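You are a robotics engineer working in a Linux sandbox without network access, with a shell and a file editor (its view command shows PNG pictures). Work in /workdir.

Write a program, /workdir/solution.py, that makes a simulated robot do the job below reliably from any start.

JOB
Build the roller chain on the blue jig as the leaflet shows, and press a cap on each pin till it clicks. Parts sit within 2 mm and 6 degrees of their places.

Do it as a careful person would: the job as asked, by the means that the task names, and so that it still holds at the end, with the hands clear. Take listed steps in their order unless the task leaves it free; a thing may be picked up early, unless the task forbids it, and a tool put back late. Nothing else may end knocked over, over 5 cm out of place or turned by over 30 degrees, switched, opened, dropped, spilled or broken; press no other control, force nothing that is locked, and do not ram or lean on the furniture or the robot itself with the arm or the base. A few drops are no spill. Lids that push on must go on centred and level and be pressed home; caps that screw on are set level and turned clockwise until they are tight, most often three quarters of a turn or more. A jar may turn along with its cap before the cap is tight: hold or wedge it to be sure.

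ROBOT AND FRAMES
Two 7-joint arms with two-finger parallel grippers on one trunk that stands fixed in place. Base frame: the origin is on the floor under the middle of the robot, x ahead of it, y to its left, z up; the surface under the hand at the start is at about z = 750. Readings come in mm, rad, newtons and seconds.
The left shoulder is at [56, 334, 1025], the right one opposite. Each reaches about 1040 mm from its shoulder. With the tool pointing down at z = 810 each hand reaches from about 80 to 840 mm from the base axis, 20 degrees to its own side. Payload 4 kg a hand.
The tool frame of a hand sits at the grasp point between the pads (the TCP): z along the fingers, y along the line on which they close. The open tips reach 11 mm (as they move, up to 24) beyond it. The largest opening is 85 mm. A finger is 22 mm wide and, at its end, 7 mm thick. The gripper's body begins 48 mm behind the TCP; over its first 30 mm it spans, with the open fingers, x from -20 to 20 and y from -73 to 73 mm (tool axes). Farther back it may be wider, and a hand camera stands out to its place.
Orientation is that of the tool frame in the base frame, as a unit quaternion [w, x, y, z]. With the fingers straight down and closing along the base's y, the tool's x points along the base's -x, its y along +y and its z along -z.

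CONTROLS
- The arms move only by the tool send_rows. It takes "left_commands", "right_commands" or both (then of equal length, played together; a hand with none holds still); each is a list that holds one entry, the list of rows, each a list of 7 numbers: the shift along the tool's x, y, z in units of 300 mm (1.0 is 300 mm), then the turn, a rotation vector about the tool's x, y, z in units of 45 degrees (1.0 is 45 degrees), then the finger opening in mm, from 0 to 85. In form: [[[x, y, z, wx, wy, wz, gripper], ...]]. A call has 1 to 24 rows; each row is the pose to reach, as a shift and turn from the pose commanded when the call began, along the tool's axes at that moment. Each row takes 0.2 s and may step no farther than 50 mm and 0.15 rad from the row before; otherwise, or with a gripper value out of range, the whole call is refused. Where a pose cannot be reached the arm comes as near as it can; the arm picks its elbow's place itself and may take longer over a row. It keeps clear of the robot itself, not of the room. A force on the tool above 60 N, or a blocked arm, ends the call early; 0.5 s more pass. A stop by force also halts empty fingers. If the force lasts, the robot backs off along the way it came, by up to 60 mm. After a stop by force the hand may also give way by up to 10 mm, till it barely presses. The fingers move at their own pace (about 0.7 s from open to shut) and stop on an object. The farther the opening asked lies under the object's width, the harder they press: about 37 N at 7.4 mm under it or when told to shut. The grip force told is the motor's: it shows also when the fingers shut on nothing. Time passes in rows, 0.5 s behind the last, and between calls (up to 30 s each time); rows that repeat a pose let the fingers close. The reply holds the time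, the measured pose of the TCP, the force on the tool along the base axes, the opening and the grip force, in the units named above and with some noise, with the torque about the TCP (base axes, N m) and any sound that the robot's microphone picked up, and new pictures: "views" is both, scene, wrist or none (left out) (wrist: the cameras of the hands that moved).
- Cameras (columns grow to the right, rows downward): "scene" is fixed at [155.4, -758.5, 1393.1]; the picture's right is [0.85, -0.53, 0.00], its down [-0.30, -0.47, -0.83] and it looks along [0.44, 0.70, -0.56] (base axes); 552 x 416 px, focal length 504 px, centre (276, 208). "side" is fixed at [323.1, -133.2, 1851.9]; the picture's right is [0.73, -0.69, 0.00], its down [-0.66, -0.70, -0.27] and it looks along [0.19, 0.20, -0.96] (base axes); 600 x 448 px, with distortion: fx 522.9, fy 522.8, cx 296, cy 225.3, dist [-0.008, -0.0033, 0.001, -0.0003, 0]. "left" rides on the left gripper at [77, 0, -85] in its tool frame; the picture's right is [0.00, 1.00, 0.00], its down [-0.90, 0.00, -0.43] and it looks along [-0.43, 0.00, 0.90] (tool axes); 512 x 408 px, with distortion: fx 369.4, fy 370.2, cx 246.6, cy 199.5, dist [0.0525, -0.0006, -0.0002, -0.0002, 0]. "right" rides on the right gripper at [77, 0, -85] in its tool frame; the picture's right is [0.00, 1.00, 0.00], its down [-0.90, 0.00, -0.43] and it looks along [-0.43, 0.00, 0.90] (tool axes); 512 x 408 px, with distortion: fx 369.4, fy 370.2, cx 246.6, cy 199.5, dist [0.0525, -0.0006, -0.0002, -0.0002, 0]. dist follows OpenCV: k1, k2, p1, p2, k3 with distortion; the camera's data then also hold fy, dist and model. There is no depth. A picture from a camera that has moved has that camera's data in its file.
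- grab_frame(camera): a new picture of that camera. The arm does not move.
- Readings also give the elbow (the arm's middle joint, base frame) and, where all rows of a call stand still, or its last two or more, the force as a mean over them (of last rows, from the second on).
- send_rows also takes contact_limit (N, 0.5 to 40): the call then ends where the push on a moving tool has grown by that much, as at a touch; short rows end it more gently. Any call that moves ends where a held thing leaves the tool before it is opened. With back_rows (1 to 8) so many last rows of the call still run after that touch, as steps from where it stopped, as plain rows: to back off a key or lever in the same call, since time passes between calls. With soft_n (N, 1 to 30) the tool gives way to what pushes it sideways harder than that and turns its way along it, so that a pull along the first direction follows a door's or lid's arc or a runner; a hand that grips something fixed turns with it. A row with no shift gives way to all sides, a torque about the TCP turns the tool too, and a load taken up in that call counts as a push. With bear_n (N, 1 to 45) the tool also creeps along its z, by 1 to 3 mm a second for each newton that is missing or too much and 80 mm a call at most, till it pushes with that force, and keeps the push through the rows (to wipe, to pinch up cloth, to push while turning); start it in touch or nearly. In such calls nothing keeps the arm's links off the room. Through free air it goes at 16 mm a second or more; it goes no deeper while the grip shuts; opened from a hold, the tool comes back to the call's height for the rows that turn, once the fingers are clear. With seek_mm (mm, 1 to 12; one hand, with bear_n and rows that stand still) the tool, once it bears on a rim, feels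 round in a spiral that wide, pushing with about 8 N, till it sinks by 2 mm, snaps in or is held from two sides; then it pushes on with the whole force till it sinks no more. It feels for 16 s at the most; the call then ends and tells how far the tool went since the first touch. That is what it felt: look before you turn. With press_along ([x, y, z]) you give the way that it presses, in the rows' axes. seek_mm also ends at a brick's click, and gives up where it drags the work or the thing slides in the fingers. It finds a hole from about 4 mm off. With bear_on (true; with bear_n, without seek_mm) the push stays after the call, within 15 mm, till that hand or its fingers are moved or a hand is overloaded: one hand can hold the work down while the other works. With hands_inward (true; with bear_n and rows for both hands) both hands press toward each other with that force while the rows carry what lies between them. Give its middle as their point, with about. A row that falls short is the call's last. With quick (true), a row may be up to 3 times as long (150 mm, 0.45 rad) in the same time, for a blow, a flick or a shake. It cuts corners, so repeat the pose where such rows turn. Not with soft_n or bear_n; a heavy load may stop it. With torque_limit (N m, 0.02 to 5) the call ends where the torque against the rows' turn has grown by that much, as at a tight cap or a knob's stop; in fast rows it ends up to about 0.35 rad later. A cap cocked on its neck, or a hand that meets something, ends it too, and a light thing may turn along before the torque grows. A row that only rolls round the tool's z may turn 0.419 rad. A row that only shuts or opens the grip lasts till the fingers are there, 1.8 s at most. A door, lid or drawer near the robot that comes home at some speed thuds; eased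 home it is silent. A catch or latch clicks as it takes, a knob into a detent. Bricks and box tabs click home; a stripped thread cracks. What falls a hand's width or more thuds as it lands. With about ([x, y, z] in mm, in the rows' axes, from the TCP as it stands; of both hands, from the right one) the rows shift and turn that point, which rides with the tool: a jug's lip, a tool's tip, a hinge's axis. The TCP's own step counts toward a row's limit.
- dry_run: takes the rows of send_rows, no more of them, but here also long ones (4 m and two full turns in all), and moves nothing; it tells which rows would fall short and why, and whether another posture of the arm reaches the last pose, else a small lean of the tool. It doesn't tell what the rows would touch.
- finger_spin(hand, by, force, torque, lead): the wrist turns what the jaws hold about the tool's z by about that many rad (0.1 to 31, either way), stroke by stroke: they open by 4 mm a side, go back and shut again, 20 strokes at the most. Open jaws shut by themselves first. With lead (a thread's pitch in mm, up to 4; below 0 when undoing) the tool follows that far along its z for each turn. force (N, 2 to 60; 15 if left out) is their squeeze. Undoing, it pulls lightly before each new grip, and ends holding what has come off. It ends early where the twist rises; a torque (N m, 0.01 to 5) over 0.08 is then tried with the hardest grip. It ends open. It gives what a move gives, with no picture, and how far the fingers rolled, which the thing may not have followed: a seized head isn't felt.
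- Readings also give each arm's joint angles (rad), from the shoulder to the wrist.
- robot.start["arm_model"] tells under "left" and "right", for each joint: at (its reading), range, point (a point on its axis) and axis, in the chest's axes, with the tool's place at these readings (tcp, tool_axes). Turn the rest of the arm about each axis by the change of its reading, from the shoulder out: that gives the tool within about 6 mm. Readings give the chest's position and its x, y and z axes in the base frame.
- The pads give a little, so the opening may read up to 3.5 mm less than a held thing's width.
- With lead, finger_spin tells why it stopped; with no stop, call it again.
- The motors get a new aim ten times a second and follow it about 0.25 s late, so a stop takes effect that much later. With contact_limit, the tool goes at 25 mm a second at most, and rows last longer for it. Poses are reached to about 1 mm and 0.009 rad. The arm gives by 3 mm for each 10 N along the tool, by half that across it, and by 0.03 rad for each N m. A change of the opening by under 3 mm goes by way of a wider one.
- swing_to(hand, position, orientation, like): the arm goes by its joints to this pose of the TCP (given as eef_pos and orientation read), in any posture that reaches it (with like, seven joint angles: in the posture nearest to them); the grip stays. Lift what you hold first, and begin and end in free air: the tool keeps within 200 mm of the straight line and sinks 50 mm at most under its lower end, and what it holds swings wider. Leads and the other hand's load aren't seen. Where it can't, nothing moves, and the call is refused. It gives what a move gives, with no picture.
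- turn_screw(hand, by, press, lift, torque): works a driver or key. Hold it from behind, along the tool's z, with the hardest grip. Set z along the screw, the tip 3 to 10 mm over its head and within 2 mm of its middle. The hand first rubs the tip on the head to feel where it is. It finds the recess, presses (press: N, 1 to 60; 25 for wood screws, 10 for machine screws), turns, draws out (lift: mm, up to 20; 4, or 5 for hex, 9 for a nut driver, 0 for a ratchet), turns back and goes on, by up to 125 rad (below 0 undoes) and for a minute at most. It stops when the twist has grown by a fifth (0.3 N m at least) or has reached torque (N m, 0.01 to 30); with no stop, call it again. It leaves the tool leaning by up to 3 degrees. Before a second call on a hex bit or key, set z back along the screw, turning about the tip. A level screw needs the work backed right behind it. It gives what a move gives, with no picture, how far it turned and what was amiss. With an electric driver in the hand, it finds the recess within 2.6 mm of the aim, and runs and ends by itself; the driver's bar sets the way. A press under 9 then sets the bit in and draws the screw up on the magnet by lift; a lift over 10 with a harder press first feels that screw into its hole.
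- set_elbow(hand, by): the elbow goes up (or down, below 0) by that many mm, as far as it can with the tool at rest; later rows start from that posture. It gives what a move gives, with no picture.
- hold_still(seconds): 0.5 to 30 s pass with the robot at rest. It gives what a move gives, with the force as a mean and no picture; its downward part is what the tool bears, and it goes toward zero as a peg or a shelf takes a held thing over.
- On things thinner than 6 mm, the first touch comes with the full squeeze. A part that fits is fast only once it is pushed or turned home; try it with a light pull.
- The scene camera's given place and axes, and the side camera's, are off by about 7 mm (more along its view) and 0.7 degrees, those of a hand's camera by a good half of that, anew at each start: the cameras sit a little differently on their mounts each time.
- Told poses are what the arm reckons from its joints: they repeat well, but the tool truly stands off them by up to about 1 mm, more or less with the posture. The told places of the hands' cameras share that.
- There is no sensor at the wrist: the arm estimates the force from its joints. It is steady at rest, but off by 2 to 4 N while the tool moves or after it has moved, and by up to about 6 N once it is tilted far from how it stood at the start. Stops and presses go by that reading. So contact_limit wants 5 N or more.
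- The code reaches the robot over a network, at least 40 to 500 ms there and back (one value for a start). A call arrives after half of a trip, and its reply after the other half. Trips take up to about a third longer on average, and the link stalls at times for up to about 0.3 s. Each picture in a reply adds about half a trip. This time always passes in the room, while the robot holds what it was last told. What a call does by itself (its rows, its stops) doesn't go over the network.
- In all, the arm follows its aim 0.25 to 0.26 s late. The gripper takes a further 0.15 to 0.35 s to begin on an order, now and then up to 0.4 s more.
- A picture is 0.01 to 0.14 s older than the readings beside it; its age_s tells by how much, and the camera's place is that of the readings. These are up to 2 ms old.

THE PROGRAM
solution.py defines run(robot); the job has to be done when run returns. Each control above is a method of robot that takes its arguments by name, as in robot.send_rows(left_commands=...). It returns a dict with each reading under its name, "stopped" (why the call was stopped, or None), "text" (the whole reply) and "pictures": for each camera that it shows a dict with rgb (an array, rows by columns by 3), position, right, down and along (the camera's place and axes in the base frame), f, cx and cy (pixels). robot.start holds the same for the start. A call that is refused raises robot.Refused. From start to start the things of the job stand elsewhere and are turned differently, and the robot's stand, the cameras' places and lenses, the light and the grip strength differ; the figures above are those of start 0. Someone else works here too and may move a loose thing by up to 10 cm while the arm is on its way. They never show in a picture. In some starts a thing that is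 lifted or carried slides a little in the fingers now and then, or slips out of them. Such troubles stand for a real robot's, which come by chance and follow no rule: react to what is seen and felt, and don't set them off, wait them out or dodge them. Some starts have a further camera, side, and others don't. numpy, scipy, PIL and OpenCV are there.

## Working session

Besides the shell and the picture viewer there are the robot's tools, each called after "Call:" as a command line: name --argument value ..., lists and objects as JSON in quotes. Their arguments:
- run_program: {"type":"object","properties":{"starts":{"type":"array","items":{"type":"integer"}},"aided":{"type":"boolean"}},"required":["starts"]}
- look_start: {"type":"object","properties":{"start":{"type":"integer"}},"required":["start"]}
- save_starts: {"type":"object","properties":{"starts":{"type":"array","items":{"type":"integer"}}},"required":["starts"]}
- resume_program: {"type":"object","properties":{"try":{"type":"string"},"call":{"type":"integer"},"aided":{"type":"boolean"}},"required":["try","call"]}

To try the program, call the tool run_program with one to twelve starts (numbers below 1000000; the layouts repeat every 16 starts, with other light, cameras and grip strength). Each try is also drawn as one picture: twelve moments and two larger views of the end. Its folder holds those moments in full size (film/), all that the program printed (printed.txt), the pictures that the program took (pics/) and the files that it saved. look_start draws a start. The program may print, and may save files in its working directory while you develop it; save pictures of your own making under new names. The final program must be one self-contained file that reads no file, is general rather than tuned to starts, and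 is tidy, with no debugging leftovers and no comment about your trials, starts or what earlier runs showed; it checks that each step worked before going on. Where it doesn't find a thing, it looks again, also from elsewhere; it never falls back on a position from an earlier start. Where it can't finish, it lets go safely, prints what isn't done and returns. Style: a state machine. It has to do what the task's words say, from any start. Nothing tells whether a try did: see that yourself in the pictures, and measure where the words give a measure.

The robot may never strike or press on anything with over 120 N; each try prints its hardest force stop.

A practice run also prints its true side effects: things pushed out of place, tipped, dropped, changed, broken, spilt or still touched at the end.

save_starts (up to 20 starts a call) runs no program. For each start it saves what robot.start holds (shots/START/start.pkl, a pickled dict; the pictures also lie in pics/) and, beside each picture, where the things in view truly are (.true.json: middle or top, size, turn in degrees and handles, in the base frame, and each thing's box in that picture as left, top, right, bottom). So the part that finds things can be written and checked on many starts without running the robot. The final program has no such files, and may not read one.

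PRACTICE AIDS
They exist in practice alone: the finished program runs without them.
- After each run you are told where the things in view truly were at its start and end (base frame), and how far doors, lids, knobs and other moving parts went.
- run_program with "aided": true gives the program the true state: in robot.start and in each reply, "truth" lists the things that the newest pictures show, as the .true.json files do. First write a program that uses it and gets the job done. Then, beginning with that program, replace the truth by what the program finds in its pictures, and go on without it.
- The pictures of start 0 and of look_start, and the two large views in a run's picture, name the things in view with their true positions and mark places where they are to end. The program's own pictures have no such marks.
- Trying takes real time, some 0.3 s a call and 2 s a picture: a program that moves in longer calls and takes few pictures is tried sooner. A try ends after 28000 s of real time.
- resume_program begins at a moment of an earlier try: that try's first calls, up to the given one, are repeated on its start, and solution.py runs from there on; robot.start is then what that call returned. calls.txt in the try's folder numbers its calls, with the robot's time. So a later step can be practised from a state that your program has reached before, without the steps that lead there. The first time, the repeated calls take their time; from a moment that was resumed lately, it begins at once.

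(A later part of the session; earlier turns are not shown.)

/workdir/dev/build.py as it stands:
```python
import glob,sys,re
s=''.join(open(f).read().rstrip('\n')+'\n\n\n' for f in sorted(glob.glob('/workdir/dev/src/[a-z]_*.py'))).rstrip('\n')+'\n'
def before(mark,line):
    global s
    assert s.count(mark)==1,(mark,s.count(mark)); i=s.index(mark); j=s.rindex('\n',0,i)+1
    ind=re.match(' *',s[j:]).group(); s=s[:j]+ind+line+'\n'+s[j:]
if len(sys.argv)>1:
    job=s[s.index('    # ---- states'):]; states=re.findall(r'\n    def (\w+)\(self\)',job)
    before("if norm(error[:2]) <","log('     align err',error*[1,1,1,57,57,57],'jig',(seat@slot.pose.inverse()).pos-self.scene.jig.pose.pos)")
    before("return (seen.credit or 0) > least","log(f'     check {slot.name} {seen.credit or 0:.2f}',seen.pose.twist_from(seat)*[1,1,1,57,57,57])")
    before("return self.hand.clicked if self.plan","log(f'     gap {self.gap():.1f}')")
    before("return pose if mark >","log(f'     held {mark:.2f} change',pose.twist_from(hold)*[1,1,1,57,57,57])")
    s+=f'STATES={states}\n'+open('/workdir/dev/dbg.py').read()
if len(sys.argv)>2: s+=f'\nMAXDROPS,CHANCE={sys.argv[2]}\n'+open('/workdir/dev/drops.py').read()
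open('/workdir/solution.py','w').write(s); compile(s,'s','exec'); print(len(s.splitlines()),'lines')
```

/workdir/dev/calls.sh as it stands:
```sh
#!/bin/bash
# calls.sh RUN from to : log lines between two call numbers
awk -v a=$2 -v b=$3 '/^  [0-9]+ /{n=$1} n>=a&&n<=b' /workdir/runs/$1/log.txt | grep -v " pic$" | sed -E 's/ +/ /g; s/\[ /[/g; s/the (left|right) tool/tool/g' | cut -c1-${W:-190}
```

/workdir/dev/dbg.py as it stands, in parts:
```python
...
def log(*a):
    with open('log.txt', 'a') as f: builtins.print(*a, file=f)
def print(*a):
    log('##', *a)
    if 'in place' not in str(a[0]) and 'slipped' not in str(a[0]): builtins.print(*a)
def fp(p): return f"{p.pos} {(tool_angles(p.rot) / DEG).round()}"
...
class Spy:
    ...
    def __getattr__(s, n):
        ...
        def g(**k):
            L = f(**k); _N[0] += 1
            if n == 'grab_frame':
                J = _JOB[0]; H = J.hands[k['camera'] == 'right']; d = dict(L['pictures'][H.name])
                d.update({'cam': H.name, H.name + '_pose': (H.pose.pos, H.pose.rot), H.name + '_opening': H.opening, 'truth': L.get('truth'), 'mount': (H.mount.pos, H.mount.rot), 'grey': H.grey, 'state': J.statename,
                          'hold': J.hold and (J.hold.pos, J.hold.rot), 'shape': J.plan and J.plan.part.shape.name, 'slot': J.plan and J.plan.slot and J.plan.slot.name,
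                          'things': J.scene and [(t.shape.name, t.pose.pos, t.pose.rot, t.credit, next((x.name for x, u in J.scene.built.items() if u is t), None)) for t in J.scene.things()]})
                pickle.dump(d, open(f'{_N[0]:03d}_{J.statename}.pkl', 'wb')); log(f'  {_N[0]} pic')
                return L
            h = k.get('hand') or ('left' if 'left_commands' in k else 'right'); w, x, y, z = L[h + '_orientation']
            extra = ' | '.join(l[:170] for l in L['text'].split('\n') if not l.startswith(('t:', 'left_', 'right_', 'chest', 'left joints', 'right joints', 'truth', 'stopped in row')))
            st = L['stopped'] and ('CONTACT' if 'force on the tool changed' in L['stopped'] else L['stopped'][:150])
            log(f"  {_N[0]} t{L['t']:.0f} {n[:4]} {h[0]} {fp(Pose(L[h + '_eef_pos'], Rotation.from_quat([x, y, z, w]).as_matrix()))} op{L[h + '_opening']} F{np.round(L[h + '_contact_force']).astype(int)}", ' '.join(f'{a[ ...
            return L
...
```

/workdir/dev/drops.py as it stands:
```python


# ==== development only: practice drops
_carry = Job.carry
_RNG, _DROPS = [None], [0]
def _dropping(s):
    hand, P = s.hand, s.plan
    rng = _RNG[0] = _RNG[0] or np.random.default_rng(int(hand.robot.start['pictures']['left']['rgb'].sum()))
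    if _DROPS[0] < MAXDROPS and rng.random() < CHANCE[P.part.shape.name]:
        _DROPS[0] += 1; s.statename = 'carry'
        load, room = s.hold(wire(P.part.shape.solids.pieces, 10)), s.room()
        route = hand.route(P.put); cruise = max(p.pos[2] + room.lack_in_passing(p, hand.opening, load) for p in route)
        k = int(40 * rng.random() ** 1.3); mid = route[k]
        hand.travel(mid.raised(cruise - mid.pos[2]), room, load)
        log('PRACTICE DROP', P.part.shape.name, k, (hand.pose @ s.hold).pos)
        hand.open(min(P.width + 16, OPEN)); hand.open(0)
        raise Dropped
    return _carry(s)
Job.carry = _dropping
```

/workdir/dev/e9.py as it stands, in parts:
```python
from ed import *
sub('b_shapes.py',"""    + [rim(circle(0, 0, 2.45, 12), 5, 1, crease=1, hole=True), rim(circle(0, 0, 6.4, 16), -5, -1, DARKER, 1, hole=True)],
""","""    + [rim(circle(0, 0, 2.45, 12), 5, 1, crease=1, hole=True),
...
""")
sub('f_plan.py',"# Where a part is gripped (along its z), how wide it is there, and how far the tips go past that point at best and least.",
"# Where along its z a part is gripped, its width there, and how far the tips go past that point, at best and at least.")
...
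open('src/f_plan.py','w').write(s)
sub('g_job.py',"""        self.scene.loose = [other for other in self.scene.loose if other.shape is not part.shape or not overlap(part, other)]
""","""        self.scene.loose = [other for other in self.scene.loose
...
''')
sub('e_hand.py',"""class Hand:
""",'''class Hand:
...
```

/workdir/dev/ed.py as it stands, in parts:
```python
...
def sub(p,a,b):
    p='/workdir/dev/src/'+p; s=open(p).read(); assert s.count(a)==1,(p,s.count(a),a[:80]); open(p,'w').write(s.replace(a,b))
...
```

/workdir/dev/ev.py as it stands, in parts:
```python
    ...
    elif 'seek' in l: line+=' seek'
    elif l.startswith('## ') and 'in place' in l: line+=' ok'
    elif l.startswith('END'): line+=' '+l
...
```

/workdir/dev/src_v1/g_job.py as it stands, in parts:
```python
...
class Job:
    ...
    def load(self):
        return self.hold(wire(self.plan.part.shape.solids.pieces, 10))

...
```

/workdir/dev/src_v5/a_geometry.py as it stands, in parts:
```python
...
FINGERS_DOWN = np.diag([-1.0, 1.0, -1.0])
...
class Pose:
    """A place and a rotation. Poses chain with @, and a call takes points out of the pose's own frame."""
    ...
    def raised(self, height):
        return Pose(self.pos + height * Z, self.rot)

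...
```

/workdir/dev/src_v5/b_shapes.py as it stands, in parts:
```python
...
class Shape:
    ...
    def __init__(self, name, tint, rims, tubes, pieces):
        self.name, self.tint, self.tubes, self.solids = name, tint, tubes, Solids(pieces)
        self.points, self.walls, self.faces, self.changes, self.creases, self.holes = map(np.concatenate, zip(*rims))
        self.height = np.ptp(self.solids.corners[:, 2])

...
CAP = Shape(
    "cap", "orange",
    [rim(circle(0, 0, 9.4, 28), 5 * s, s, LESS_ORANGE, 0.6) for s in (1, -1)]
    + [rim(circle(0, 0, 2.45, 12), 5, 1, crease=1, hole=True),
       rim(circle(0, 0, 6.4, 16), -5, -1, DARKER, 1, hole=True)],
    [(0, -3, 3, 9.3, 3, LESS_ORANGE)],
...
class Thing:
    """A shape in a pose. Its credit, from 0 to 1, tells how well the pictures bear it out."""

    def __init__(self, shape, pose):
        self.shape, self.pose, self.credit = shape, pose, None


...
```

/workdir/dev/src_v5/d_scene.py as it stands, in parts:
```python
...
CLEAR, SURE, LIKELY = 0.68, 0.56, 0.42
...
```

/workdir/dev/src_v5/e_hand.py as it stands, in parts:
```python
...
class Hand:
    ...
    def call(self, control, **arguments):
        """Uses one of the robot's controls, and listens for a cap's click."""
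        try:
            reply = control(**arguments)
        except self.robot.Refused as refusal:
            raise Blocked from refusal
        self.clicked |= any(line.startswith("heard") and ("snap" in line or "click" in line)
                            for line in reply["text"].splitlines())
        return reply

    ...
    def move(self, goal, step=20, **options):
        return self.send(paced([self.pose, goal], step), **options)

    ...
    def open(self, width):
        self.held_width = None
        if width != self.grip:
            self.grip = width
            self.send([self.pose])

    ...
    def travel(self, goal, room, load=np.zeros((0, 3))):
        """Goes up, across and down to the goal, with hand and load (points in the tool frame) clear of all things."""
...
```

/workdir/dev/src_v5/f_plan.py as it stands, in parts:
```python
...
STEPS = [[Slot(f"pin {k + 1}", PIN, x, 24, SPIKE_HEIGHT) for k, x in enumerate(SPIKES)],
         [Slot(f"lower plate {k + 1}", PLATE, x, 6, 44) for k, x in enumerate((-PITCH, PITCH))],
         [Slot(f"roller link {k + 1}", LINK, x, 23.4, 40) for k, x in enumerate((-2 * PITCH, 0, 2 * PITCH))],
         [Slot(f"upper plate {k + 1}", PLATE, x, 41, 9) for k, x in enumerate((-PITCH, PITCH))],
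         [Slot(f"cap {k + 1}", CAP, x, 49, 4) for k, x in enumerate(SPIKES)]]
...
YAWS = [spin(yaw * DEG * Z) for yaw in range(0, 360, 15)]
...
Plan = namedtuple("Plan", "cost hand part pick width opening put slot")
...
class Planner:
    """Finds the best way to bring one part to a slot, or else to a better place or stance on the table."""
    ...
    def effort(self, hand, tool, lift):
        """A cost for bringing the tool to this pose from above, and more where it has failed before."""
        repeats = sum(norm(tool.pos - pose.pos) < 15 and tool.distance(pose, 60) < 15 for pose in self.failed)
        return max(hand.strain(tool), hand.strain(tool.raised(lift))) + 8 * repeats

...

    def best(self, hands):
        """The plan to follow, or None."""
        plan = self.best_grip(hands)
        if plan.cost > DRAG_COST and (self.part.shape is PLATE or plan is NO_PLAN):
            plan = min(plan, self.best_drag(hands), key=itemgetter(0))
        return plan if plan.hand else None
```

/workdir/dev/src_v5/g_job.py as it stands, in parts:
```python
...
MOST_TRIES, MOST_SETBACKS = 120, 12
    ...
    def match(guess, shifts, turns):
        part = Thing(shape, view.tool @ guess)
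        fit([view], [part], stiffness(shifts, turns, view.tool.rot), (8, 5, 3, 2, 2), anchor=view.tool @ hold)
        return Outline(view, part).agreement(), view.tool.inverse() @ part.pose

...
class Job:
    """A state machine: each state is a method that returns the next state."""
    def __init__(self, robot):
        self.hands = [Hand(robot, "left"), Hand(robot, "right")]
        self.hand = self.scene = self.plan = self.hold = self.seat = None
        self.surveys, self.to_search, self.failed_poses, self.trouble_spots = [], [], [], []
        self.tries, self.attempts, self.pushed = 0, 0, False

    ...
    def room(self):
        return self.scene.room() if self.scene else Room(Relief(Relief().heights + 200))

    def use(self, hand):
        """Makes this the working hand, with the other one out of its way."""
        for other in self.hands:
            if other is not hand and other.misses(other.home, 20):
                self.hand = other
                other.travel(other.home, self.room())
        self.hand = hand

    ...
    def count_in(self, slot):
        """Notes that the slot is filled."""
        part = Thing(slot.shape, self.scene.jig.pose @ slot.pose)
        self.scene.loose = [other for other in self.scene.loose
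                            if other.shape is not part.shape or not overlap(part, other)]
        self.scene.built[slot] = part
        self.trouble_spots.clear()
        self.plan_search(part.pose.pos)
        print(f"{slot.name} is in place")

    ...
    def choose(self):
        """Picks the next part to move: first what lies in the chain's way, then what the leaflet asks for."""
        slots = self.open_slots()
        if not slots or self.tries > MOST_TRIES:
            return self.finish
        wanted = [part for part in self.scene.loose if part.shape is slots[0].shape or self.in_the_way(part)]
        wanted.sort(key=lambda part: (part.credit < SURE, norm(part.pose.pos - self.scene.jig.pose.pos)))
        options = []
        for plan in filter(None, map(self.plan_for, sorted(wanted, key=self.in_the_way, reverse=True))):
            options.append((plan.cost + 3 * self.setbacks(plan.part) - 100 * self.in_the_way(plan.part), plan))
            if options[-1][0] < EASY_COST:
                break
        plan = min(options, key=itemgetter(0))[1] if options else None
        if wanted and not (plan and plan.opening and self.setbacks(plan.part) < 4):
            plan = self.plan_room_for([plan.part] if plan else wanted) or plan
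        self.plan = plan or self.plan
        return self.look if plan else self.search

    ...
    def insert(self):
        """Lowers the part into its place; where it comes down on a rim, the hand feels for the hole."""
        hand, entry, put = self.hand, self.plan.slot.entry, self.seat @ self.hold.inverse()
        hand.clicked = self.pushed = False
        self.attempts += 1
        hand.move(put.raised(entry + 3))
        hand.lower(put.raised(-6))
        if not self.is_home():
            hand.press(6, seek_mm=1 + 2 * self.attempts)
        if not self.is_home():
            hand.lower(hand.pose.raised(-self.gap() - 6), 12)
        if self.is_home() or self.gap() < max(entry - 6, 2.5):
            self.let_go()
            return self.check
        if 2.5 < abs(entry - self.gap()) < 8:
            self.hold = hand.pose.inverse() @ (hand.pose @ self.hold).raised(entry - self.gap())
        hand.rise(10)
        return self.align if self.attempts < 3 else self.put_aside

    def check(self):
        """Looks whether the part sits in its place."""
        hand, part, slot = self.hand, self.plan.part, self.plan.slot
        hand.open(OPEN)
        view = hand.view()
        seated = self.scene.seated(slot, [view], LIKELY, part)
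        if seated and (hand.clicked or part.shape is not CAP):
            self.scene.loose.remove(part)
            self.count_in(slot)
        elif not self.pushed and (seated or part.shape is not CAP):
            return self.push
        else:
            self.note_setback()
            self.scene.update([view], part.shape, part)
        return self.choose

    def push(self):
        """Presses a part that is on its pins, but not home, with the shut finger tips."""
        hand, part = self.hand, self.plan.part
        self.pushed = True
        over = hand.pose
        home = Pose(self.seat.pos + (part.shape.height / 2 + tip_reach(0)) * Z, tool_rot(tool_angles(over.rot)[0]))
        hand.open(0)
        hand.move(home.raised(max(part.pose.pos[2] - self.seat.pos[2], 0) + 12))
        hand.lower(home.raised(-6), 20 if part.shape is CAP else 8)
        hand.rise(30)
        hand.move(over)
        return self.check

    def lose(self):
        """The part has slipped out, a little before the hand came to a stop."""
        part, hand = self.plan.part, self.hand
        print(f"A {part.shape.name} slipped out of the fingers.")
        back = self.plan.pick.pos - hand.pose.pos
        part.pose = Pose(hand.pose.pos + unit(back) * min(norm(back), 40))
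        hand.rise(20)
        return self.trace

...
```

View /workdir/pics/a.png

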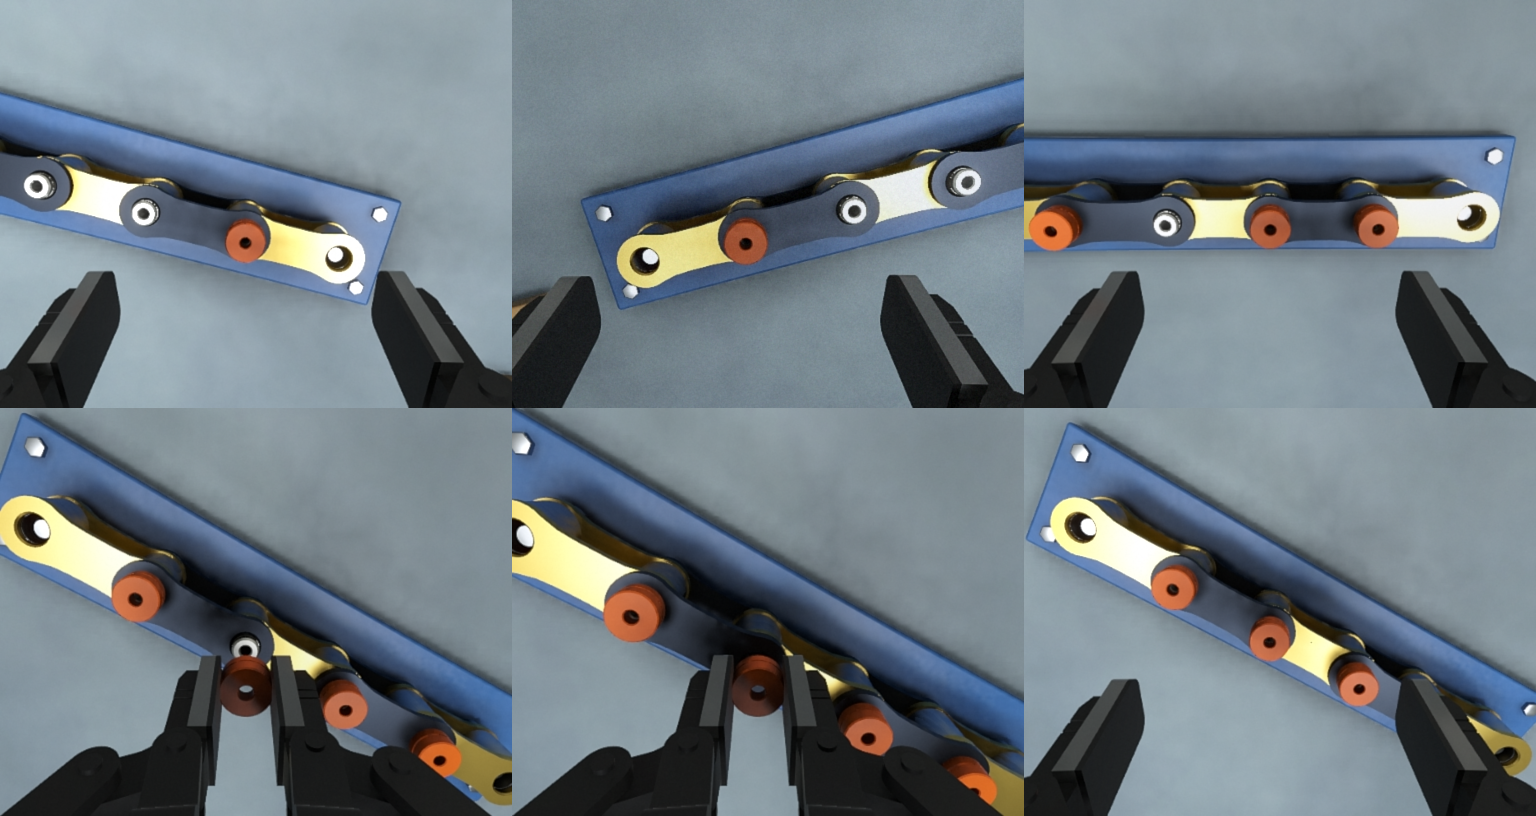

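```bash
cd /workdir/dev; python3 - <<'EOF'
import glob,pickle,collections,re
C=collections.Counter(); odd=[]
for D in sorted(glob.glob('/workdir/runs/0[12]*_start*')):
    fs=sorted(glob.glob(D+'/*_check.pkl'))
    for f in fs:
        d=pickle.load(open(f,'rb'))
        if d.get('shape')=='cap' and d.get('truth'):
            for t in d['truth']:
                if t['name']=='retaining cap' and t['centre'][2]>800:
                    C[t['centre'][2]]+=1
                    if t['centre'][2]!=811: odd.append((f[14:],t['centre'],t.get('tilt')))
print(C); print(odd[:20])
d=pickle.load(open(f,'rb')); print([t for t in d['truth'] if t['name']=='retaining cap'][:1])
EOF
grep -h -i 'heard' ../runs/021_start12/log.txt | grep -i 'snap\|click' | cut -c1-260 | head -6; grep -B3 -A3 -i 'heard.*\(snap\|click\)' ../runs/021_start14/log.txt | cut -c1-200 | head -24
```

```text
Counter({811.0: 366, 812.0: 11})
[('013_start5/268_check.pkl', [640.0, -65.0, 812.0], 0), ('013_start5/285_check.pkl', [640.0, -65.0, 812.0], 0), ('013_start5/302_check.pkl', [640.0, -65.0, 812.0], 0), ('013_start5/330_check.pkl', [640.0, -65.0, 812.0], 0), ('014_start12/282_check.pkl', [540.0, -65.0, 812.0], 0), ('015_start18/343_check.pkl', [540.0, -65.0, 812.0], 0), ('016_start13/567_check.pkl', [590.0, -65.0, 812.0], 0), ('019_start0/736_check.pkl', [640.0, 35.0, 812.0], 0), ('019_start1/601_check.pkl', [640.0, -115.0, 812.0], 0), ('020_start13/345_check.pkl', [590.0, -115.0, 812.0], 0), ('021_start15/710_check.pkl', [590.0, 35.0, 812.0], 0)]
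[{'name': 'retaining cap', 'centre': [640.0, -165.0, 811.0], 'size': [19.0, 19.0, 10.0], 'yaw': -39.0, 'tilt': 0, 'foot_top_z': [806.0, 816.0]}]
  504 t990 send r [ 541.1 -165.5  830. ] [-165.   -0.    0.] op18.9 F[-1 -1  2] cont7 CONTACT heard: snap
  523 t1017 send l [541.  -14.8 830.7] [150.   0.   0.] op18.5 F[-1  2  6] cont7  heard: snap
  560 t1076 send r [ 540.4 -115.6  831. ] [-180.   -0.   -0.] op18.9 F[1 0 1] cont7 CONTACT heard: snap
  608 t1164 send l [541.8 -65.3 830.2] [165.   3.   0.] op18.9 F[ 2 -1  6] cont7  heard: snap
  351 t603 send l [541.2  33.5 839.7] [150.   0.   0.] op18.9 F[ 2 -2  2]   
  352 t604 send l [542.   34.6 834.4] [150.   0.  -0.] op18.9 F[-1 -1  1] cont7 CONTACT 
     gap 1.6
  353 t607 send l [541.1  35.  831.1] [150.   0.   0.] op18.9 F[ 0 -2  0] bear6 seek3 stopped in row 2 (left hand): it sank and bears again, or is held from two sides; the commanded pose is now the me
     gap -1.7
     gap -1.7
  354 t608 send l [541.1  34.9 831.2] [150.  -0.  -0.] op30.9 F[ 1 -2  0]   
--
     align err [-0.1  0.  -0.1  0.  -0.  -0. ] jig [ 0.6 -0.5  0.9]
INSERT 
  371 t631 send r [541.4 -64.5 839.9] [-150.    0.   -0.] op19.1 F[-3 -2 -2]   
  372 t633 send r [541.3 -65.3 830.4] [-150.    0.    0.] op18.9 F[-2 -3 -2] cont7 CONTACT heard: snap
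     gap -2.2
     gap -2.2
     gap -2.2
--
     align err [-0.2  0.8  0.7  0.1  0.3 -0. ] jig [ 0.2 -0.7  0.4]
INSERT 
  406 t688 send r [540.6 -14.9 840.3] [180.  -0.   0.] op18.9 F[-1 -2 -2]   
  407 t689 send r [541.  -15.2 831.9] [180.   0.   0.] op18.9 F[-2 -2 -7] cont7 CONTACT heard: snap
     gap -0.7
     gap -0.7
     gap -0.7
--
```

```bash
cd /workdir/dev; for a in "019_start0 728 736" "019_start1 593 601" "020_start13 337 345" "021_start15 698 710"; do set -- $a; echo "== $a"; W=330 ./calls.sh $1 $2 $3 | grep -E 'cont[0-9]|bear|gap|check|PUSH' | sed 's/stopped in row.*pose is now[^|]*heard/ ... heard/' | uniq | cut -c1-230; done
```

```text
== 019_start0 728 736
 730 t1514 send l [642.5 34.6 832.4] [150. -1. -0.] op18.4 F[0 0 6] cont7 
 gap -1.0
 731 t1527 send l [636.4 36.7 829.6] [150. -2. -0.] op18.4 F[2 -2 0] bear6 seek3 stopped in row 2 (left hand): it sank and bears again, or is held from two sides; the commanded pose is now the measured one tool went since the firs
 gap -3.8
 732 t1528 send l [636.6 36.7 829.6] [150. -2. -0.] op18.4 F[2 -2 2] cont12 
 gap -3.8
 check cap 3 0.82 [-0.3 -0.3 0.7 0. 0. -0. ]
PUSH 
== 019_start1 593 601
 594 t1324 send r [641. -115.3 830.2] [-150. 0. -0.] op18.9 F[-1 0 2] cont7 CONTACT 
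 gap -0.6
 595 t1326 send r [640.7 -115.3 830.2] [-150. 0. -0.] op18.5 F[0 1 1] bear6 seek3 stopped in row 2 (right hand): it sank and bears again, or is held from two sides; the commanded pose is now the measured one tool went since the fi
 gap -0.6
 596 t1328 send r [641. -115.4 829.3] [-150. 0. -0.] op18.5 F[-2 0 8] cont12 
 gap -1.5
 check cap 2 0.78 [-0.6 -0.7 0.3 -0.7 -0.5 0. ]
PUSH 
== 020_start13 337 345
 338 t552 send r [590.7 -114.7 829.4] [-165. 0. -0.] op19.2 F[0 0 2] cont7 CONTACT 
 gap 0.6
 339 t559 send r [587.4 -116.7 829.7] [-165. -1. -1.] op19.2 F[2 2 1] bear6 seek3 stopped in row 2 (right hand): it sank and bears again, or is held from two sides; the commanded pose is now the measured one tool went since the fi
 gap 0.9
 340 t560 send r [588.4 -116.4 829.3] [-165. -1. -1.] op19.2 F[0 2 11] cont12 
 gap 0.5
 check cap 1 0.84 [-0.7 -0.2 0.2 -0.5 -0.5 -0. ]
PUSH 
== 021_start15 698 710
 703 t1696 send l [591.2 34.5 829.4] [150. 0. 0.] op19.3 F[-2 0 0] cont7 CONTACT 
 gap -0.6
 704 t1705 send l [591.6 35.6 829.8] [150. -0. 1.] op19.3 F[-2 0 -2] bear6 seek3 stopped in row 2 (left hand): it sank and bears again, or is held from two sides; the commanded pose is now the measured one tool went since the firs
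 gap -0.2
 705 t1706 send l [592. 35.5 829.6] [150. -0. 0.] op19.3 F[-4 1 6] cont12 
 gap -0.4
 check cap 3 0.83 [-0.2 0.1 0.5 0.5 -0.1 0. ]
PUSH 
```

```bash
cd /workdir/dev; for a in "013_start5 260 272" "014_start12 274 288" "015_start18 335 350" "016_start13 559 574" "019_start1 600 608" "020_start13 344 352" ; do set -- $a; echo "== $a"; W=530 ./calls.sh $1 $2 $3 | grep -E 'cont[0-9]|bear|check|PUSH|heard' | sed 's/stopped in row.*heard/ ... heard/; s/stopped in row.*//' | uniq | cut -c1-170; done; grep -h -o 'heard.*' ../runs/0[12]*/log.txt | cut -c1-60 | sed 's/[0-9.]\+/N/g' | sort | uniq -c | sort -rn | head -20
```

```text
== 013_start5 260 272
 261 t483 send r [631.2 -64.9 831.9] [177. -24. -1.] op18.4 F[0 0 1] cont7 CONTACT 
 262 t484 send r [631.7 -64.8 831.8] [177. -24. -1.] op18.4 F[-2 -1 8] cont12 
 263 t486 send r [632. -64.5 831.6] [177. -24. -1.] op18.4 F[-5 -3 16] cont12 
 check 0.82 [-0.7 -0.2 0.5 -0.2 -0.5 0. ]
== 014_start12 274 288
 275 t524 send l [541.8 -67.3 831.1] [135. -0. -0.] op18.5 F[0 -1 -2] cont7 CONTACT 
 276 t532 send l [538. -64.9 829.5] [135. -1. -1.] op18.5 F[3 -1 -1] bear6 seek3 
 277 t532 send l [538.2 -65.1 829.2] [135. -1. -1.] op18.5 F[3 0 4] cont12 
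 check cap 3 0.81 [-0.5 0.7 0.5 1.1 -1.3 -0. ]
PUSH 
 285 t543 send l [541.1 -66.5 839.9] [135. -0. 0.] op0.0 F[-2 0 7] cont20 heard: snap
== 015_start18 335 350
 337 t724 send r [539.7 -64.4 829.6] [-165. 2. -0.] op18.9 F[1 -1 0] cont7 CONTACT 
 338 t742 send r [541.3 -63. 829.7] [-165. 2. 0.] op18.9 F[-4 -7 6] bear6 seek3 tool went since the first touch: [1.3, 1.1, 0.2]
 339 t743 send r [541.3 -63. 829.8] [-165. 2. 0.] op18.9 F[-1 -4 0] cont12 CONTACT 
 check cap 3 0.82 [-0.8 -0.2 0.5 -0.1 -0.5 0. ]
PUSH 
 346 t754 send r [540.4 -64.3 840.1] [-165. -0. 0.] op0.0 F[0 -2 10] cont20 heard: snap
== 016_start13 559 574
 560 t1115 send r [591.4 -64.3 829.3] [180. 1. -1.] op19.2 F[-1 0 1] cont7 CONTACT 
 561 t1132 send r [589. -63. 829.3] [178. 1. 0.] op18.8 F[-3 -5 9] bear6 seek3 tool went since the first touch: [-2.5, 1.6, 0.0]
 562 t1133 send r [589.2 -62.7 829.1] [178. 1. 0.] op18.8 F[-5 -6 18] cont12 
 check cap 2 0.81 [-1.2 0.4 0.4 -0.4 -0.8 0. ]
PUSH 
 570 t1143 send r [590.3 -63.9 839.9] [178. -0. 0.] op0.0 F[-4 0 10] cont20 heard: snap
== 019_start1 600 608
 check cap 2 0.78 [-0.6 -0.7 0.3 -0.7 -0.5 0. ]
PUSH 
 604 t1340 send r [641.4 -115.1 840.4] [-150. -0. -0.] op0.0 F[-2 -1 8] cont20 heard: snap
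== 020_start13 344 352
 check cap 1 0.84 [-0.7 -0.2 0.2 -0.5 -0.5 -0. ]
PUSH 
 348 t570 send r [591.4 -115.5 840.2] [-165. -0. 0.] op0.0 F[-1 0 9] cont20 heard: snap
    144 heard: snap
      5 heard: thud
      1 heard: snap', "stopped in row N (left hand): the force on th
      1 heard: pop
```

```bash
cd /workdir/dev; f=$(grep -l 'heard: pop' ../runs/*/log.txt); echo $f; grep -B14 -A14 'heard: pop' $f | sed 's/stopped in row.*heard/ ... heard/; s/stopped in row.*//' | uniq | cut -c1-170; grep -h "heard: snap'" ../runs/*/log.txt | cut -c1-400; grep -h -o 'heard.*' ../runs/*/printed.txt | cut -c1-50 | sort | uniq -c | sort -rn | head
```

```text
../runs/020_start10/log.txt
  489 pic
     update 0.4s +cap[ 615. -126.  767.]t0c0.80
CHOOSE 
LOOK cap[ 615. -126.  767.]t0c0.80 r pick [ 614.1 -122.2  793.5] [-180.  -22.  -24.] put [ 614.1 -212.2  793.5] [-180.  -22.  -24.] None cost 153.1 DRAG
  490 t994 send l [ 400.2  468.8 1039.6] [120.   0.   0.] op85.1 F[ 0 -1 -2]   
  491 t998 send r [570.  -98.2 903.6] [-180.  -22.  -24.] op85.1 F[ 0  1 -4]   
  492 pic
  493 t999 send r [ 588.4 -152.8  857.3] [-179.  -22.  -24.] op85.1 F[ 2 -1 -4]   
  494 pic
     update 1.2s
DRAG cap[ 615. -124.  767.]t0c0.77 r pick [ 614.4 -120.6  793.5] [-180.  -22.  -24.] put [ 614.4 -210.6  793.5] [-180.  -22.  -24.] None cost 158.8 DRAG
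  495 t1004 send r [ 588.6 -152.9  857.6] [-179.  -22.  -24.] op0.0 F[ 1 -1 -4]   
  496 t1005 send r [ 614.3 -120.7  809.4] [-180.  -22.  -24.] op0.0 F[ 2  1 -2]   
  497 t1007 send r [ 616.6 -121.   799.6] [-180.  -22.  -24.] op0.0 F[ 4 -1 -2] cont6 CONTACT 
  498 t1012 send r [ 620.  -182.4  791.3] [179. -19. -19.] op0.0 F[2 0 0] bear6 soft14  heard: pop
  499 t1014 send r [ 618.1 -182.3  830.8] [179. -20. -19.] op0.0 F[ 0  0 -3]   
TRACE 
  500 t1019 send r [ 569.1 -139.4  933.4] [-30.  12.   0.] op0.0 F[ 2  0 -4]   
  501 t1021 send r [ 569.1 -139.2  933.3] [-30.  12.   0.] op85.1 F[ 2 -2 -2]   
  502 pic
     update 0.1s
  503 t1026 send r [ 616.9 -171.7  893.4] [-150.    0.    0.] op85.1 F[ 0 -1 -2]   
  504 pic
     update 0.6s +cap[ 615. -133.  767.]t0c0.89
CHOOSE 
LOOK cap[ 615. -133.  767.]t0c0.89 r pick [ 613.9 -129.8  793.5] [-180.  -22.  -24.] put [ 613.9 -159.8  793.5] [-180.  -22.  -24.] None cost 169.6 DRAG
  505 t1029 send r [ 568.8 -106.8  904.5] [-179.  -22.  -24.] op85.1 F[ 1  0 -3]   
  506 pic
  507 t1031 send r [ 588.2 -159.8  855.9] [-180.  -22.  -24.] op85.1 F[ 2  1 -2]   
37 t=156.3 left [640.1  85.4 830.5] 169.8 -0.3 err [ 1.1 -0.6  9.2] F [2.5, -0.5, 0.6] op 18.9 gf 36.8 stop stopped in row 5 (left hand): the force on the tool changed by as much as was asked; the commanded pose now lies on the row's line, as far along as the tool got ['heard: snap', "stopped in row 5 (left hand): the force on the tool changed by as much as was asked; the commanded pose now lies o
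```

```bash
cd /workdir/dev; cat > ../solution.py <<'EOF'
import numpy as np
def show(tag, r):
    print(tag, r.get('right_eef_pos'), r.get('right_opening'), r.get('right_contact_force'), [l[:90] for l in r['text'].splitlines() if l.startswith(('heard', 'stopped'))])
def caps(robot):
    print('   ', [(t['centre'], t['tilt'], t['foot_top_z']) for t in robot.grab_frame(camera='right')['truth'] if 'cap' in t['name']])
def run(robot):
    show('start', robot.start); caps(robot)
    show('open', robot.send_rows(right_commands=[[[0, 0, 0, 0, 0, 0, 31]]])); caps(robot)
    show('rise', robot.send_rows(right_commands=[[[0, 0, -z / 300, 0, 0, 0, 31] for z in (15, 30, 45)]])); caps(robot)
    show('shut', robot.send_rows(right_commands=[[[0, 0, 0, 0, 0, 0, 0]]]))
    show('down', robot.send_rows(right_commands=[[[0, 0, z / 300, 0, 0, 0, 0] for z in range(5, 46, 5)]], contact_limit=20)); caps(robot)
    show('rise', robot.send_rows(right_commands=[[[0, 0, -z / 300, 0, 0, 0, 0] for z in (15, 30, 45)]])); caps(robot)
EOF
```

```text
(no output)
```

Call:
resume_program --try "024_start37" --call 324 --aided true

```text
start 37: the program ran to its end; ended at 515 s after 10 calls; force stops 0; side effects: none; picture: runs/025_start37/film.png
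truly, at the start (base frame, mm): chain pin middle [506.0, 245.0, 774.0], turned 156.0 degrees; outer plate middle [549.0, -257.0, 770.0], turned 9.0 degrees; chain pin middle [807.0, 235.0, 774.0], turned -17.0 degrees; outer plate middle [557.0, -311.0, 770.0], turned 9.0 degrees; chain pin middle [649.0, 104.0, 786.0], turned -164.0 degrees; outer plate middle [565.0, -364.0, 770.0], turned 9.0 degrees; chain pin middle [746.0, 170.0, 774.0], turned -1.0 degrees; outer plate middle [573.0, -418.0, 770.0], turned 9.0 degrees; roller link middle [713.0, 380.0, 765.0], turned 122.0 degrees; roller link middle [531.0, -21.0, 765.0], turned -56.0 degrees; roller link middle [771.0, -21.0, 765.0], turned 161.0 degrees; retaining cap middle [761.0, -121.0, 755.0], turned -120.0 degrees; retaining cap middle [805.0, 129.0, 755.0], turned -63.0 degrees; retaining cap middle [722.0, -308.0, 755.0], turned -34.0 degrees; retaining cap middle [733.0, -262.0, 755.0], turned 54.0 degrees; pin stand middle [600.0, 310.0, 763.0], turned -90.0 degrees
truly, at the end (base frame, mm): chain pin middle [640.0, -65.0, 786.0], turned 140.0 degrees; outer plate middle [640.0, -40.0, 768.0], turned 90.0 degrees; chain pin middle [640.0, -15.0, 786.0], turned -32.0 degrees; outer plate middle [640.0, 60.0, 768.0], turned 90.0 degrees; chain pin middle [640.0, 85.0, 786.0], turned -149.0 degrees; outer plate middle [640.0, 60.0, 803.0], turned 90.0 degrees; chain pin middle [640.0, 35.0, 786.0], turned -1.0 degrees; outer plate middle [640.0, -40.0, 803.0], turned 90.0 degrees; roller link middle [640.0, 10.0, 786.0], turned 90.0 degrees; roller link middle [640.0, 110.0, 786.0], turned -90.0 degrees; roller link middle [640.0, -90.0, 786.0], turned 90.0 degrees; retaining cap middle [640.0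, -65.0, 811.0], turned -119.0 degrees; retaining cap middle [640.0, 85.0, 811.0], turned -64.0 degrees; retaining cap middle [640.0, 35.0, 811.0], turned -8.0 degrees; retaining cap middle [640.0, -15.0, 811.0], turned 53.0 degrees; leaflet middle [938.0, 66.0, 883.0], turned -89.0 degrees
start [638.6, 34.0, 829.9] 18.4 [-1.5, -1.6, -3.9] ['heard: snap', 'stopped in row 3 (right hand): the force on the tool changed by as much as was asked; the ']
    [([640.0, -65.0, 811.0], 0, [806.0, 816.0]), ([640.0, 85.0, 811.0], 1, [806.0, 816.0]), ([641.0, 36.0, 813.0], 1, [807.0, 818.0]), ([640.0, -15.0, 811.0], 0, [806.0, 816.0])]
open [639.0, 33.7, 832.4] 30.8 [0.4, -1.4, 0.4] []
    [([640.0, -65.0, 811.0], 0, [806.0, 816.0]), ([640.0, 85.0, 811.0], 0, [806.0, 816.0]), ([640.0, 35.0, 812.0], 0, [807.0, 817.0]), ([640.0, -15.0, 811.0], 0, [806.0, 816.0])]
rise [634.2, 31.1, 876.8] 30.8 [0.3, -1.0, -0.2] []
    [([640.0, -65.0, 811.0], 0, [806.0, 816.0]), ([640.0, 85.0, 811.0], 0, [806.0, 816.0]), ([640.0, 35.0, 812.0], 0, [807.0, 817.0]), ([640.0, -15.0, 811.0], 0, [806.0, 816.0])]
shut [634.2, 31.3, 876.9] 0.0 [0.2, -1.3, 0.4] []
down [638.9, 33.6, 840.7] 0.0 [-3.7, -5.2, 11.5] ['heard: snap']
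    [([640.0, -65.0, 811.0], 0, [806.0, 816.0]), ([641.0, 85.0, 811.0], 1, [805.0, 816.0]), ([641.0, 36.0, 811.0], 2, [805.0, 817.0]), ([640.0, -15.0, 811.0], 0, [806.0, 816.0])]
rise [633.1, 30.7, 876.7] 0.0 [-1.5, -1.1, 0.1] []
    [([640.0, -65.0, 811.0], 0, [806.0, 816.0]), ([640.0, 85.0, 811.0], 0, [806.0, 816.0]), ([640.0, 35.0, 811.0], 0, [806.0, 816.0]), ([640.0, -15.0, 811.0], 0, [806.0, 816.0])]
```

```bash
cd /workdir/dev; cat > ../solution.py <<'EOF'
import numpy as np
def show(tag, r):
    print(tag, r.get('right_eef_pos'), r.get('right_orientation'), r.get('right_opening'), r.get('right_contact_force'), r.get('right_torque'), [l[:90] for l in r['text'].splitlines() if 'heard' in l])
def run(robot):
    show('start', robot.start)
    show('open', robot.send_rows(right_commands=[[[0, 0, 0, 0, 0, 0, 31]]]))
    show('rise', robot.send_rows(right_commands=[[[0, 0, -z / 300, 0, 0, 0, 31] for z in (15, 30, 45)]]))
EOF
python3 - <<'EOF'
import glob,re,collections
C=collections.Counter()
for f in glob.glob('/workdir/runs/0[12][0-9]_*/log.txt'):
    st=sh=None
    for l in open(f):
        m=re.match(r'([A-Z_]+) (\w*)',l)
        if m: st=m.group(1); sh=m.group(2) or sh
        if 'heard' in l: C[st,sh,l[l.index('heard'):].strip()[:30]]+=1
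print(C)
EOF
```

```text
Counter({('INSERT', 'cap', 'heard: snap'): 136, ('PUSH', 'cap', 'heard: snap'): 7, ('PRACTICE', 'DROP', 'heard: thud'): 5, ('DRAG', 'cap', 'heard: pop'): 1, ('DRAG', 'cap', 'heard: snap'): 1, ('SEEK', None, 'heard: snap\', "stopped in row '): 1})
```

Call:
resume_program --try "024_start37" --call 324 --aided false

```text
start 37: the program ran to its end; ended at 509 s after 2 calls; force stops 0; side effects: none; picture: runs/026_start37/film.png
truly, at the start (base frame, mm): chain pin middle [506.0, 245.0, 774.0], turned 156.0 degrees; outer plate middle [549.0, -257.0, 770.0], turned 9.0 degrees; chain pin middle [807.0, 235.0, 774.0], turned -17.0 degrees; outer plate middle [557.0, -311.0, 770.0], turned 9.0 degrees; chain pin middle [649.0, 104.0, 786.0], turned -164.0 degrees; outer plate middle [565.0, -364.0, 770.0], turned 9.0 degrees; chain pin middle [746.0, 170.0, 774.0], turned -1.0 degrees; outer plate middle [573.0, -418.0, 770.0], turned 9.0 degrees; roller link middle [713.0, 380.0, 765.0], turned 122.0 degrees; roller link middle [531.0, -21.0, 765.0], turned -56.0 degrees; roller link middle [771.0, -21.0, 765.0], turned 161.0 degrees; retaining cap middle [761.0, -121.0, 755.0], turned -120.0 degrees; retaining cap middle [805.0, 129.0, 755.0], turned -63.0 degrees; retaining cap middle [722.0, -308.0, 755.0], turned -34.0 degrees; retaining cap middle [733.0, -262.0, 755.0], turned 54.0 degrees; pin stand middle [600.0, 310.0, 763.0], turned -90.0 degrees
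truly, at the end (base frame, mm): outer plate middle [640.0, -40.0, 768.0], turned 90.0 degrees; chain pin middle [640.0, -15.0, 786.0], turned -32.0 degrees; outer plate middle [640.0, 60.0, 768.0], turned 90.0 degrees; chain pin middle [640.0, 85.0, 786.0], turned -149.0 degrees; outer plate middle [640.0, 60.0, 803.0], turned 90.0 degrees; chain pin middle [640.0, 35.0, 786.0], turned -1.0 degrees; outer plate middle [640.0, -40.0, 803.0], turned 90.0 degrees; roller link middle [640.0, 10.0, 786.0], turned 90.0 degrees; roller link middle [640.0, 110.0, 786.0], turned -90.0 degrees; roller link middle [640.0, -90.0, 786.0], turned 90.0 degrees; retaining cap middle [640.0, -65.0, 811.0], turned -119.0 degrees; retaining cap middle [640.0, 85.0, 811.0], turned -64.0 degrees; retaining cap middle [640.0, 35.0, 812.0], turned -1.0 degrees; retaining cap middle [640.0, -15.0, 811.0], turned 53.0 degrees; leaflet middle [938.0, 66.0, 883.0], turned -89.0 degrees; pin stand middle [600.0, 310.0, 763.0], turned -90.0 degrees
start [638.6, 34.0, 829.9] [-0.015, 0.964, 0.257, 0.064] 18.4 [-1.5, -1.6, -3.9] [0.3, -0.17, 0.25] ['heard: snap']
open [638.5, 34.1, 832.1] [-0.018, 0.964, 0.257, 0.062] 31.6 [0.8, -1.2, 1.1] [0.11, 0.17, 0.16] ['heard: pop']
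rise [633.5, 30.6, 876.8] [-0.018, 0.964, 0.257, 0.063] 31.6 [0.9, -1.4, -0.2] [0.22, 0.24, 0.08] []
```

```bash
cd /workdir/dev; export OMP_NUM_THREADS=1 OPENBLAS_NUM_THREADS=1; cat > e10.py <<'EOF'
from ed import *
sub('e_hand.py','''"""Uses one of the robot's controls, and listens for a cap's click."""''','''"""Uses one of the robot's controls, and listens for a cap that clicks home or pops off."""''')
sub('e_hand.py',"""        self.clicked |= any(line.startswith("heard") and ("snap" in line or "click" in line)
                            for line in reply["text"].splitlines())
""","""        heard = " ".join(line for line in reply["text"].splitlines() if line.startswith("heard"))
        self.clicked = (self.clicked or "snap" in heard or "click" in heard) and "pop" not in heard
""")
sub('b_shapes.py',"""    def __init__(self, shape, pose):
        self.shape, self.pose, self.credit = shape, pose, None
""","""    def __init__(self, shape, pose, credit=None):
        self.shape, self.pose, self.credit = shape, pose, credit
""")
sub('f_plan.py',"""    def best(self, hands):
""",'''    def best_push(self, hands, working):
        """A plan that only brings a hand over the part, for choice the working hand."""
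        poses = [Pose(self.part.pose.pos + 65 * Z, yaw @ FINGERS_DOWN) for yaw in YAWS]
        cost, hand, over = min(((self.effort(hand, pose, -35) + 3 * (hand is not working), hand, pose)
                                for hand, pose in product(hands, poses)), key=itemgetter(0))
        return Plan(cost, hand, self.part, over, 0, 0, over, self.slots[0])

    def best(self, hands):
''')
sub('g_job.py',"self.tries, self.attempts, self.pushed = 0, 0, False","self.tries, self.attempts, self.pushed = 0, 0, set()")
sub('g_job.py',"""        part = Thing(slot.shape, self.scene.jig.pose @ slot.pose)
        self.scene.loose""","""        part = Thing(slot.shape, self.scene.jig.pose @ slot.pose, SURE)
        self.scene.loose""")
sub('g_job.py',"""        if not slots or self.tries > MOST_TRIES:
            return self.finish
""","""        if self.tries > MOST_TRIES:
            return self.finish
        if not slots:
            return self.go_over
""")
sub('g_job.py',"""        hand.clicked = self.pushed = False
""","""        hand.clicked, self.pushed = False, set()
""")
sub('g_job.py',"elif not self.pushed and (seated","elif slot not in self.pushed and (seated")
sub('g_job.py','''        """Presses a part that is on its pins, but not home, with the shut finger tips."""
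        hand, part = self.hand, self.plan.part
        self.pushed = True
''','''        """Presses a part that is on its pins home, with the shut finger tips."""
        hand, part = self.hand, self.plan.part
        self.pushed.add(self.plan.slot)
''')
sub('g_job.py',"""    def lose(self):
""",'''    def go_over(self):
        """Has each cap pressed and checked once more, as a cap can come loose after its click."""
        slot = next((slot for slot in STEPS[-1] if slot not in self.pushed), None)
        if not slot:
            return self.finish
        cap = self.scene.built[slot]
        self.plan = Planner(self.scene, cap, [slot], self.failed_poses).best_push(self.hands, self.hand)
        self.use(self.plan.hand)
        self.hand.travel(self.plan.pick, self.room())
        self.scene.loose.append(self.scene.built.pop(slot))
        self.seat, self.hand.clicked = cap.pose, True
        return self.push

    def lose(self):
''')
sub('g_job.py',"""        print(f"{slot.name} is in place")""","""        print(f"{slot.name} is {'pressed home' if slot in self.pushed else 'in place'}")""")
EOF
python3 e10.py && python3 build.py && python3 lint.py
sed -i "s/if 'in place' not in str(a\[0\]) and/if 'in place' not in str(a[0]) and 'pressed' not in str(a[0]) and/; s/if n == 'grab_frame':/if n == 'grab_frame' and 'heard' in L['text']: log('     PICTURE', [l for l in L['text'].splitlines() if 'heard' in l])\n            if n == 'grab_frame':/" dbg.py
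sed -i "s/'in place' in l: line+=' ok'/('in place' in l or 'pressed' in l): line+=' ok'\n    elif 'heard: ' in l and 'pop' in l: line+=' POP'/" ev.py
python3 build.py dev; grep -n "self.pushed" src/g_job.py
```

```text
1808 lines
unused global run
1865 lines
38:        self.tries, self.attempts, self.pushed = 0, 0, set()
154:        print(f"{slot.name} is {'pressed home' if slot in self.pushed else 'in place'}")
343:        hand.clicked, self.pushed = False, set()
368:        elif slot not in self.pushed and (seated or part.shape is not CAP):
378:        self.pushed.add(self.plan.slot)
390:        slot = next((slot for slot in STEPS[-1] if slot not in self.pushed), None)
```

```bash
cd /workdir/dev; export OMP_NUM_THREADS=1 OPENBLAS_NUM_THREADS=1; cat >> drops.py <<'EOF'
_let_go = Job.let_go
def _popping(s):
    rng = _RNG[0]
    if s.plan.part.shape is CAP and s.plan.slot and s.hand.clicked and rng.random() < .5:
        s.hand.move(s.hand.pose.raised(4)); _let_go(s); log('     PULLED, clicked now', s.hand.clicked)
        if rng.random() < .5: s.hand.clicked = True; log('     UNHEARD')
        return
    _let_go(s)
Job.let_go = _popping
EOF
python3 build.py dev "6,dict(plate=.1,pin=.1,link=.1,cap=.55)"
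```

```text
1895 lines
```

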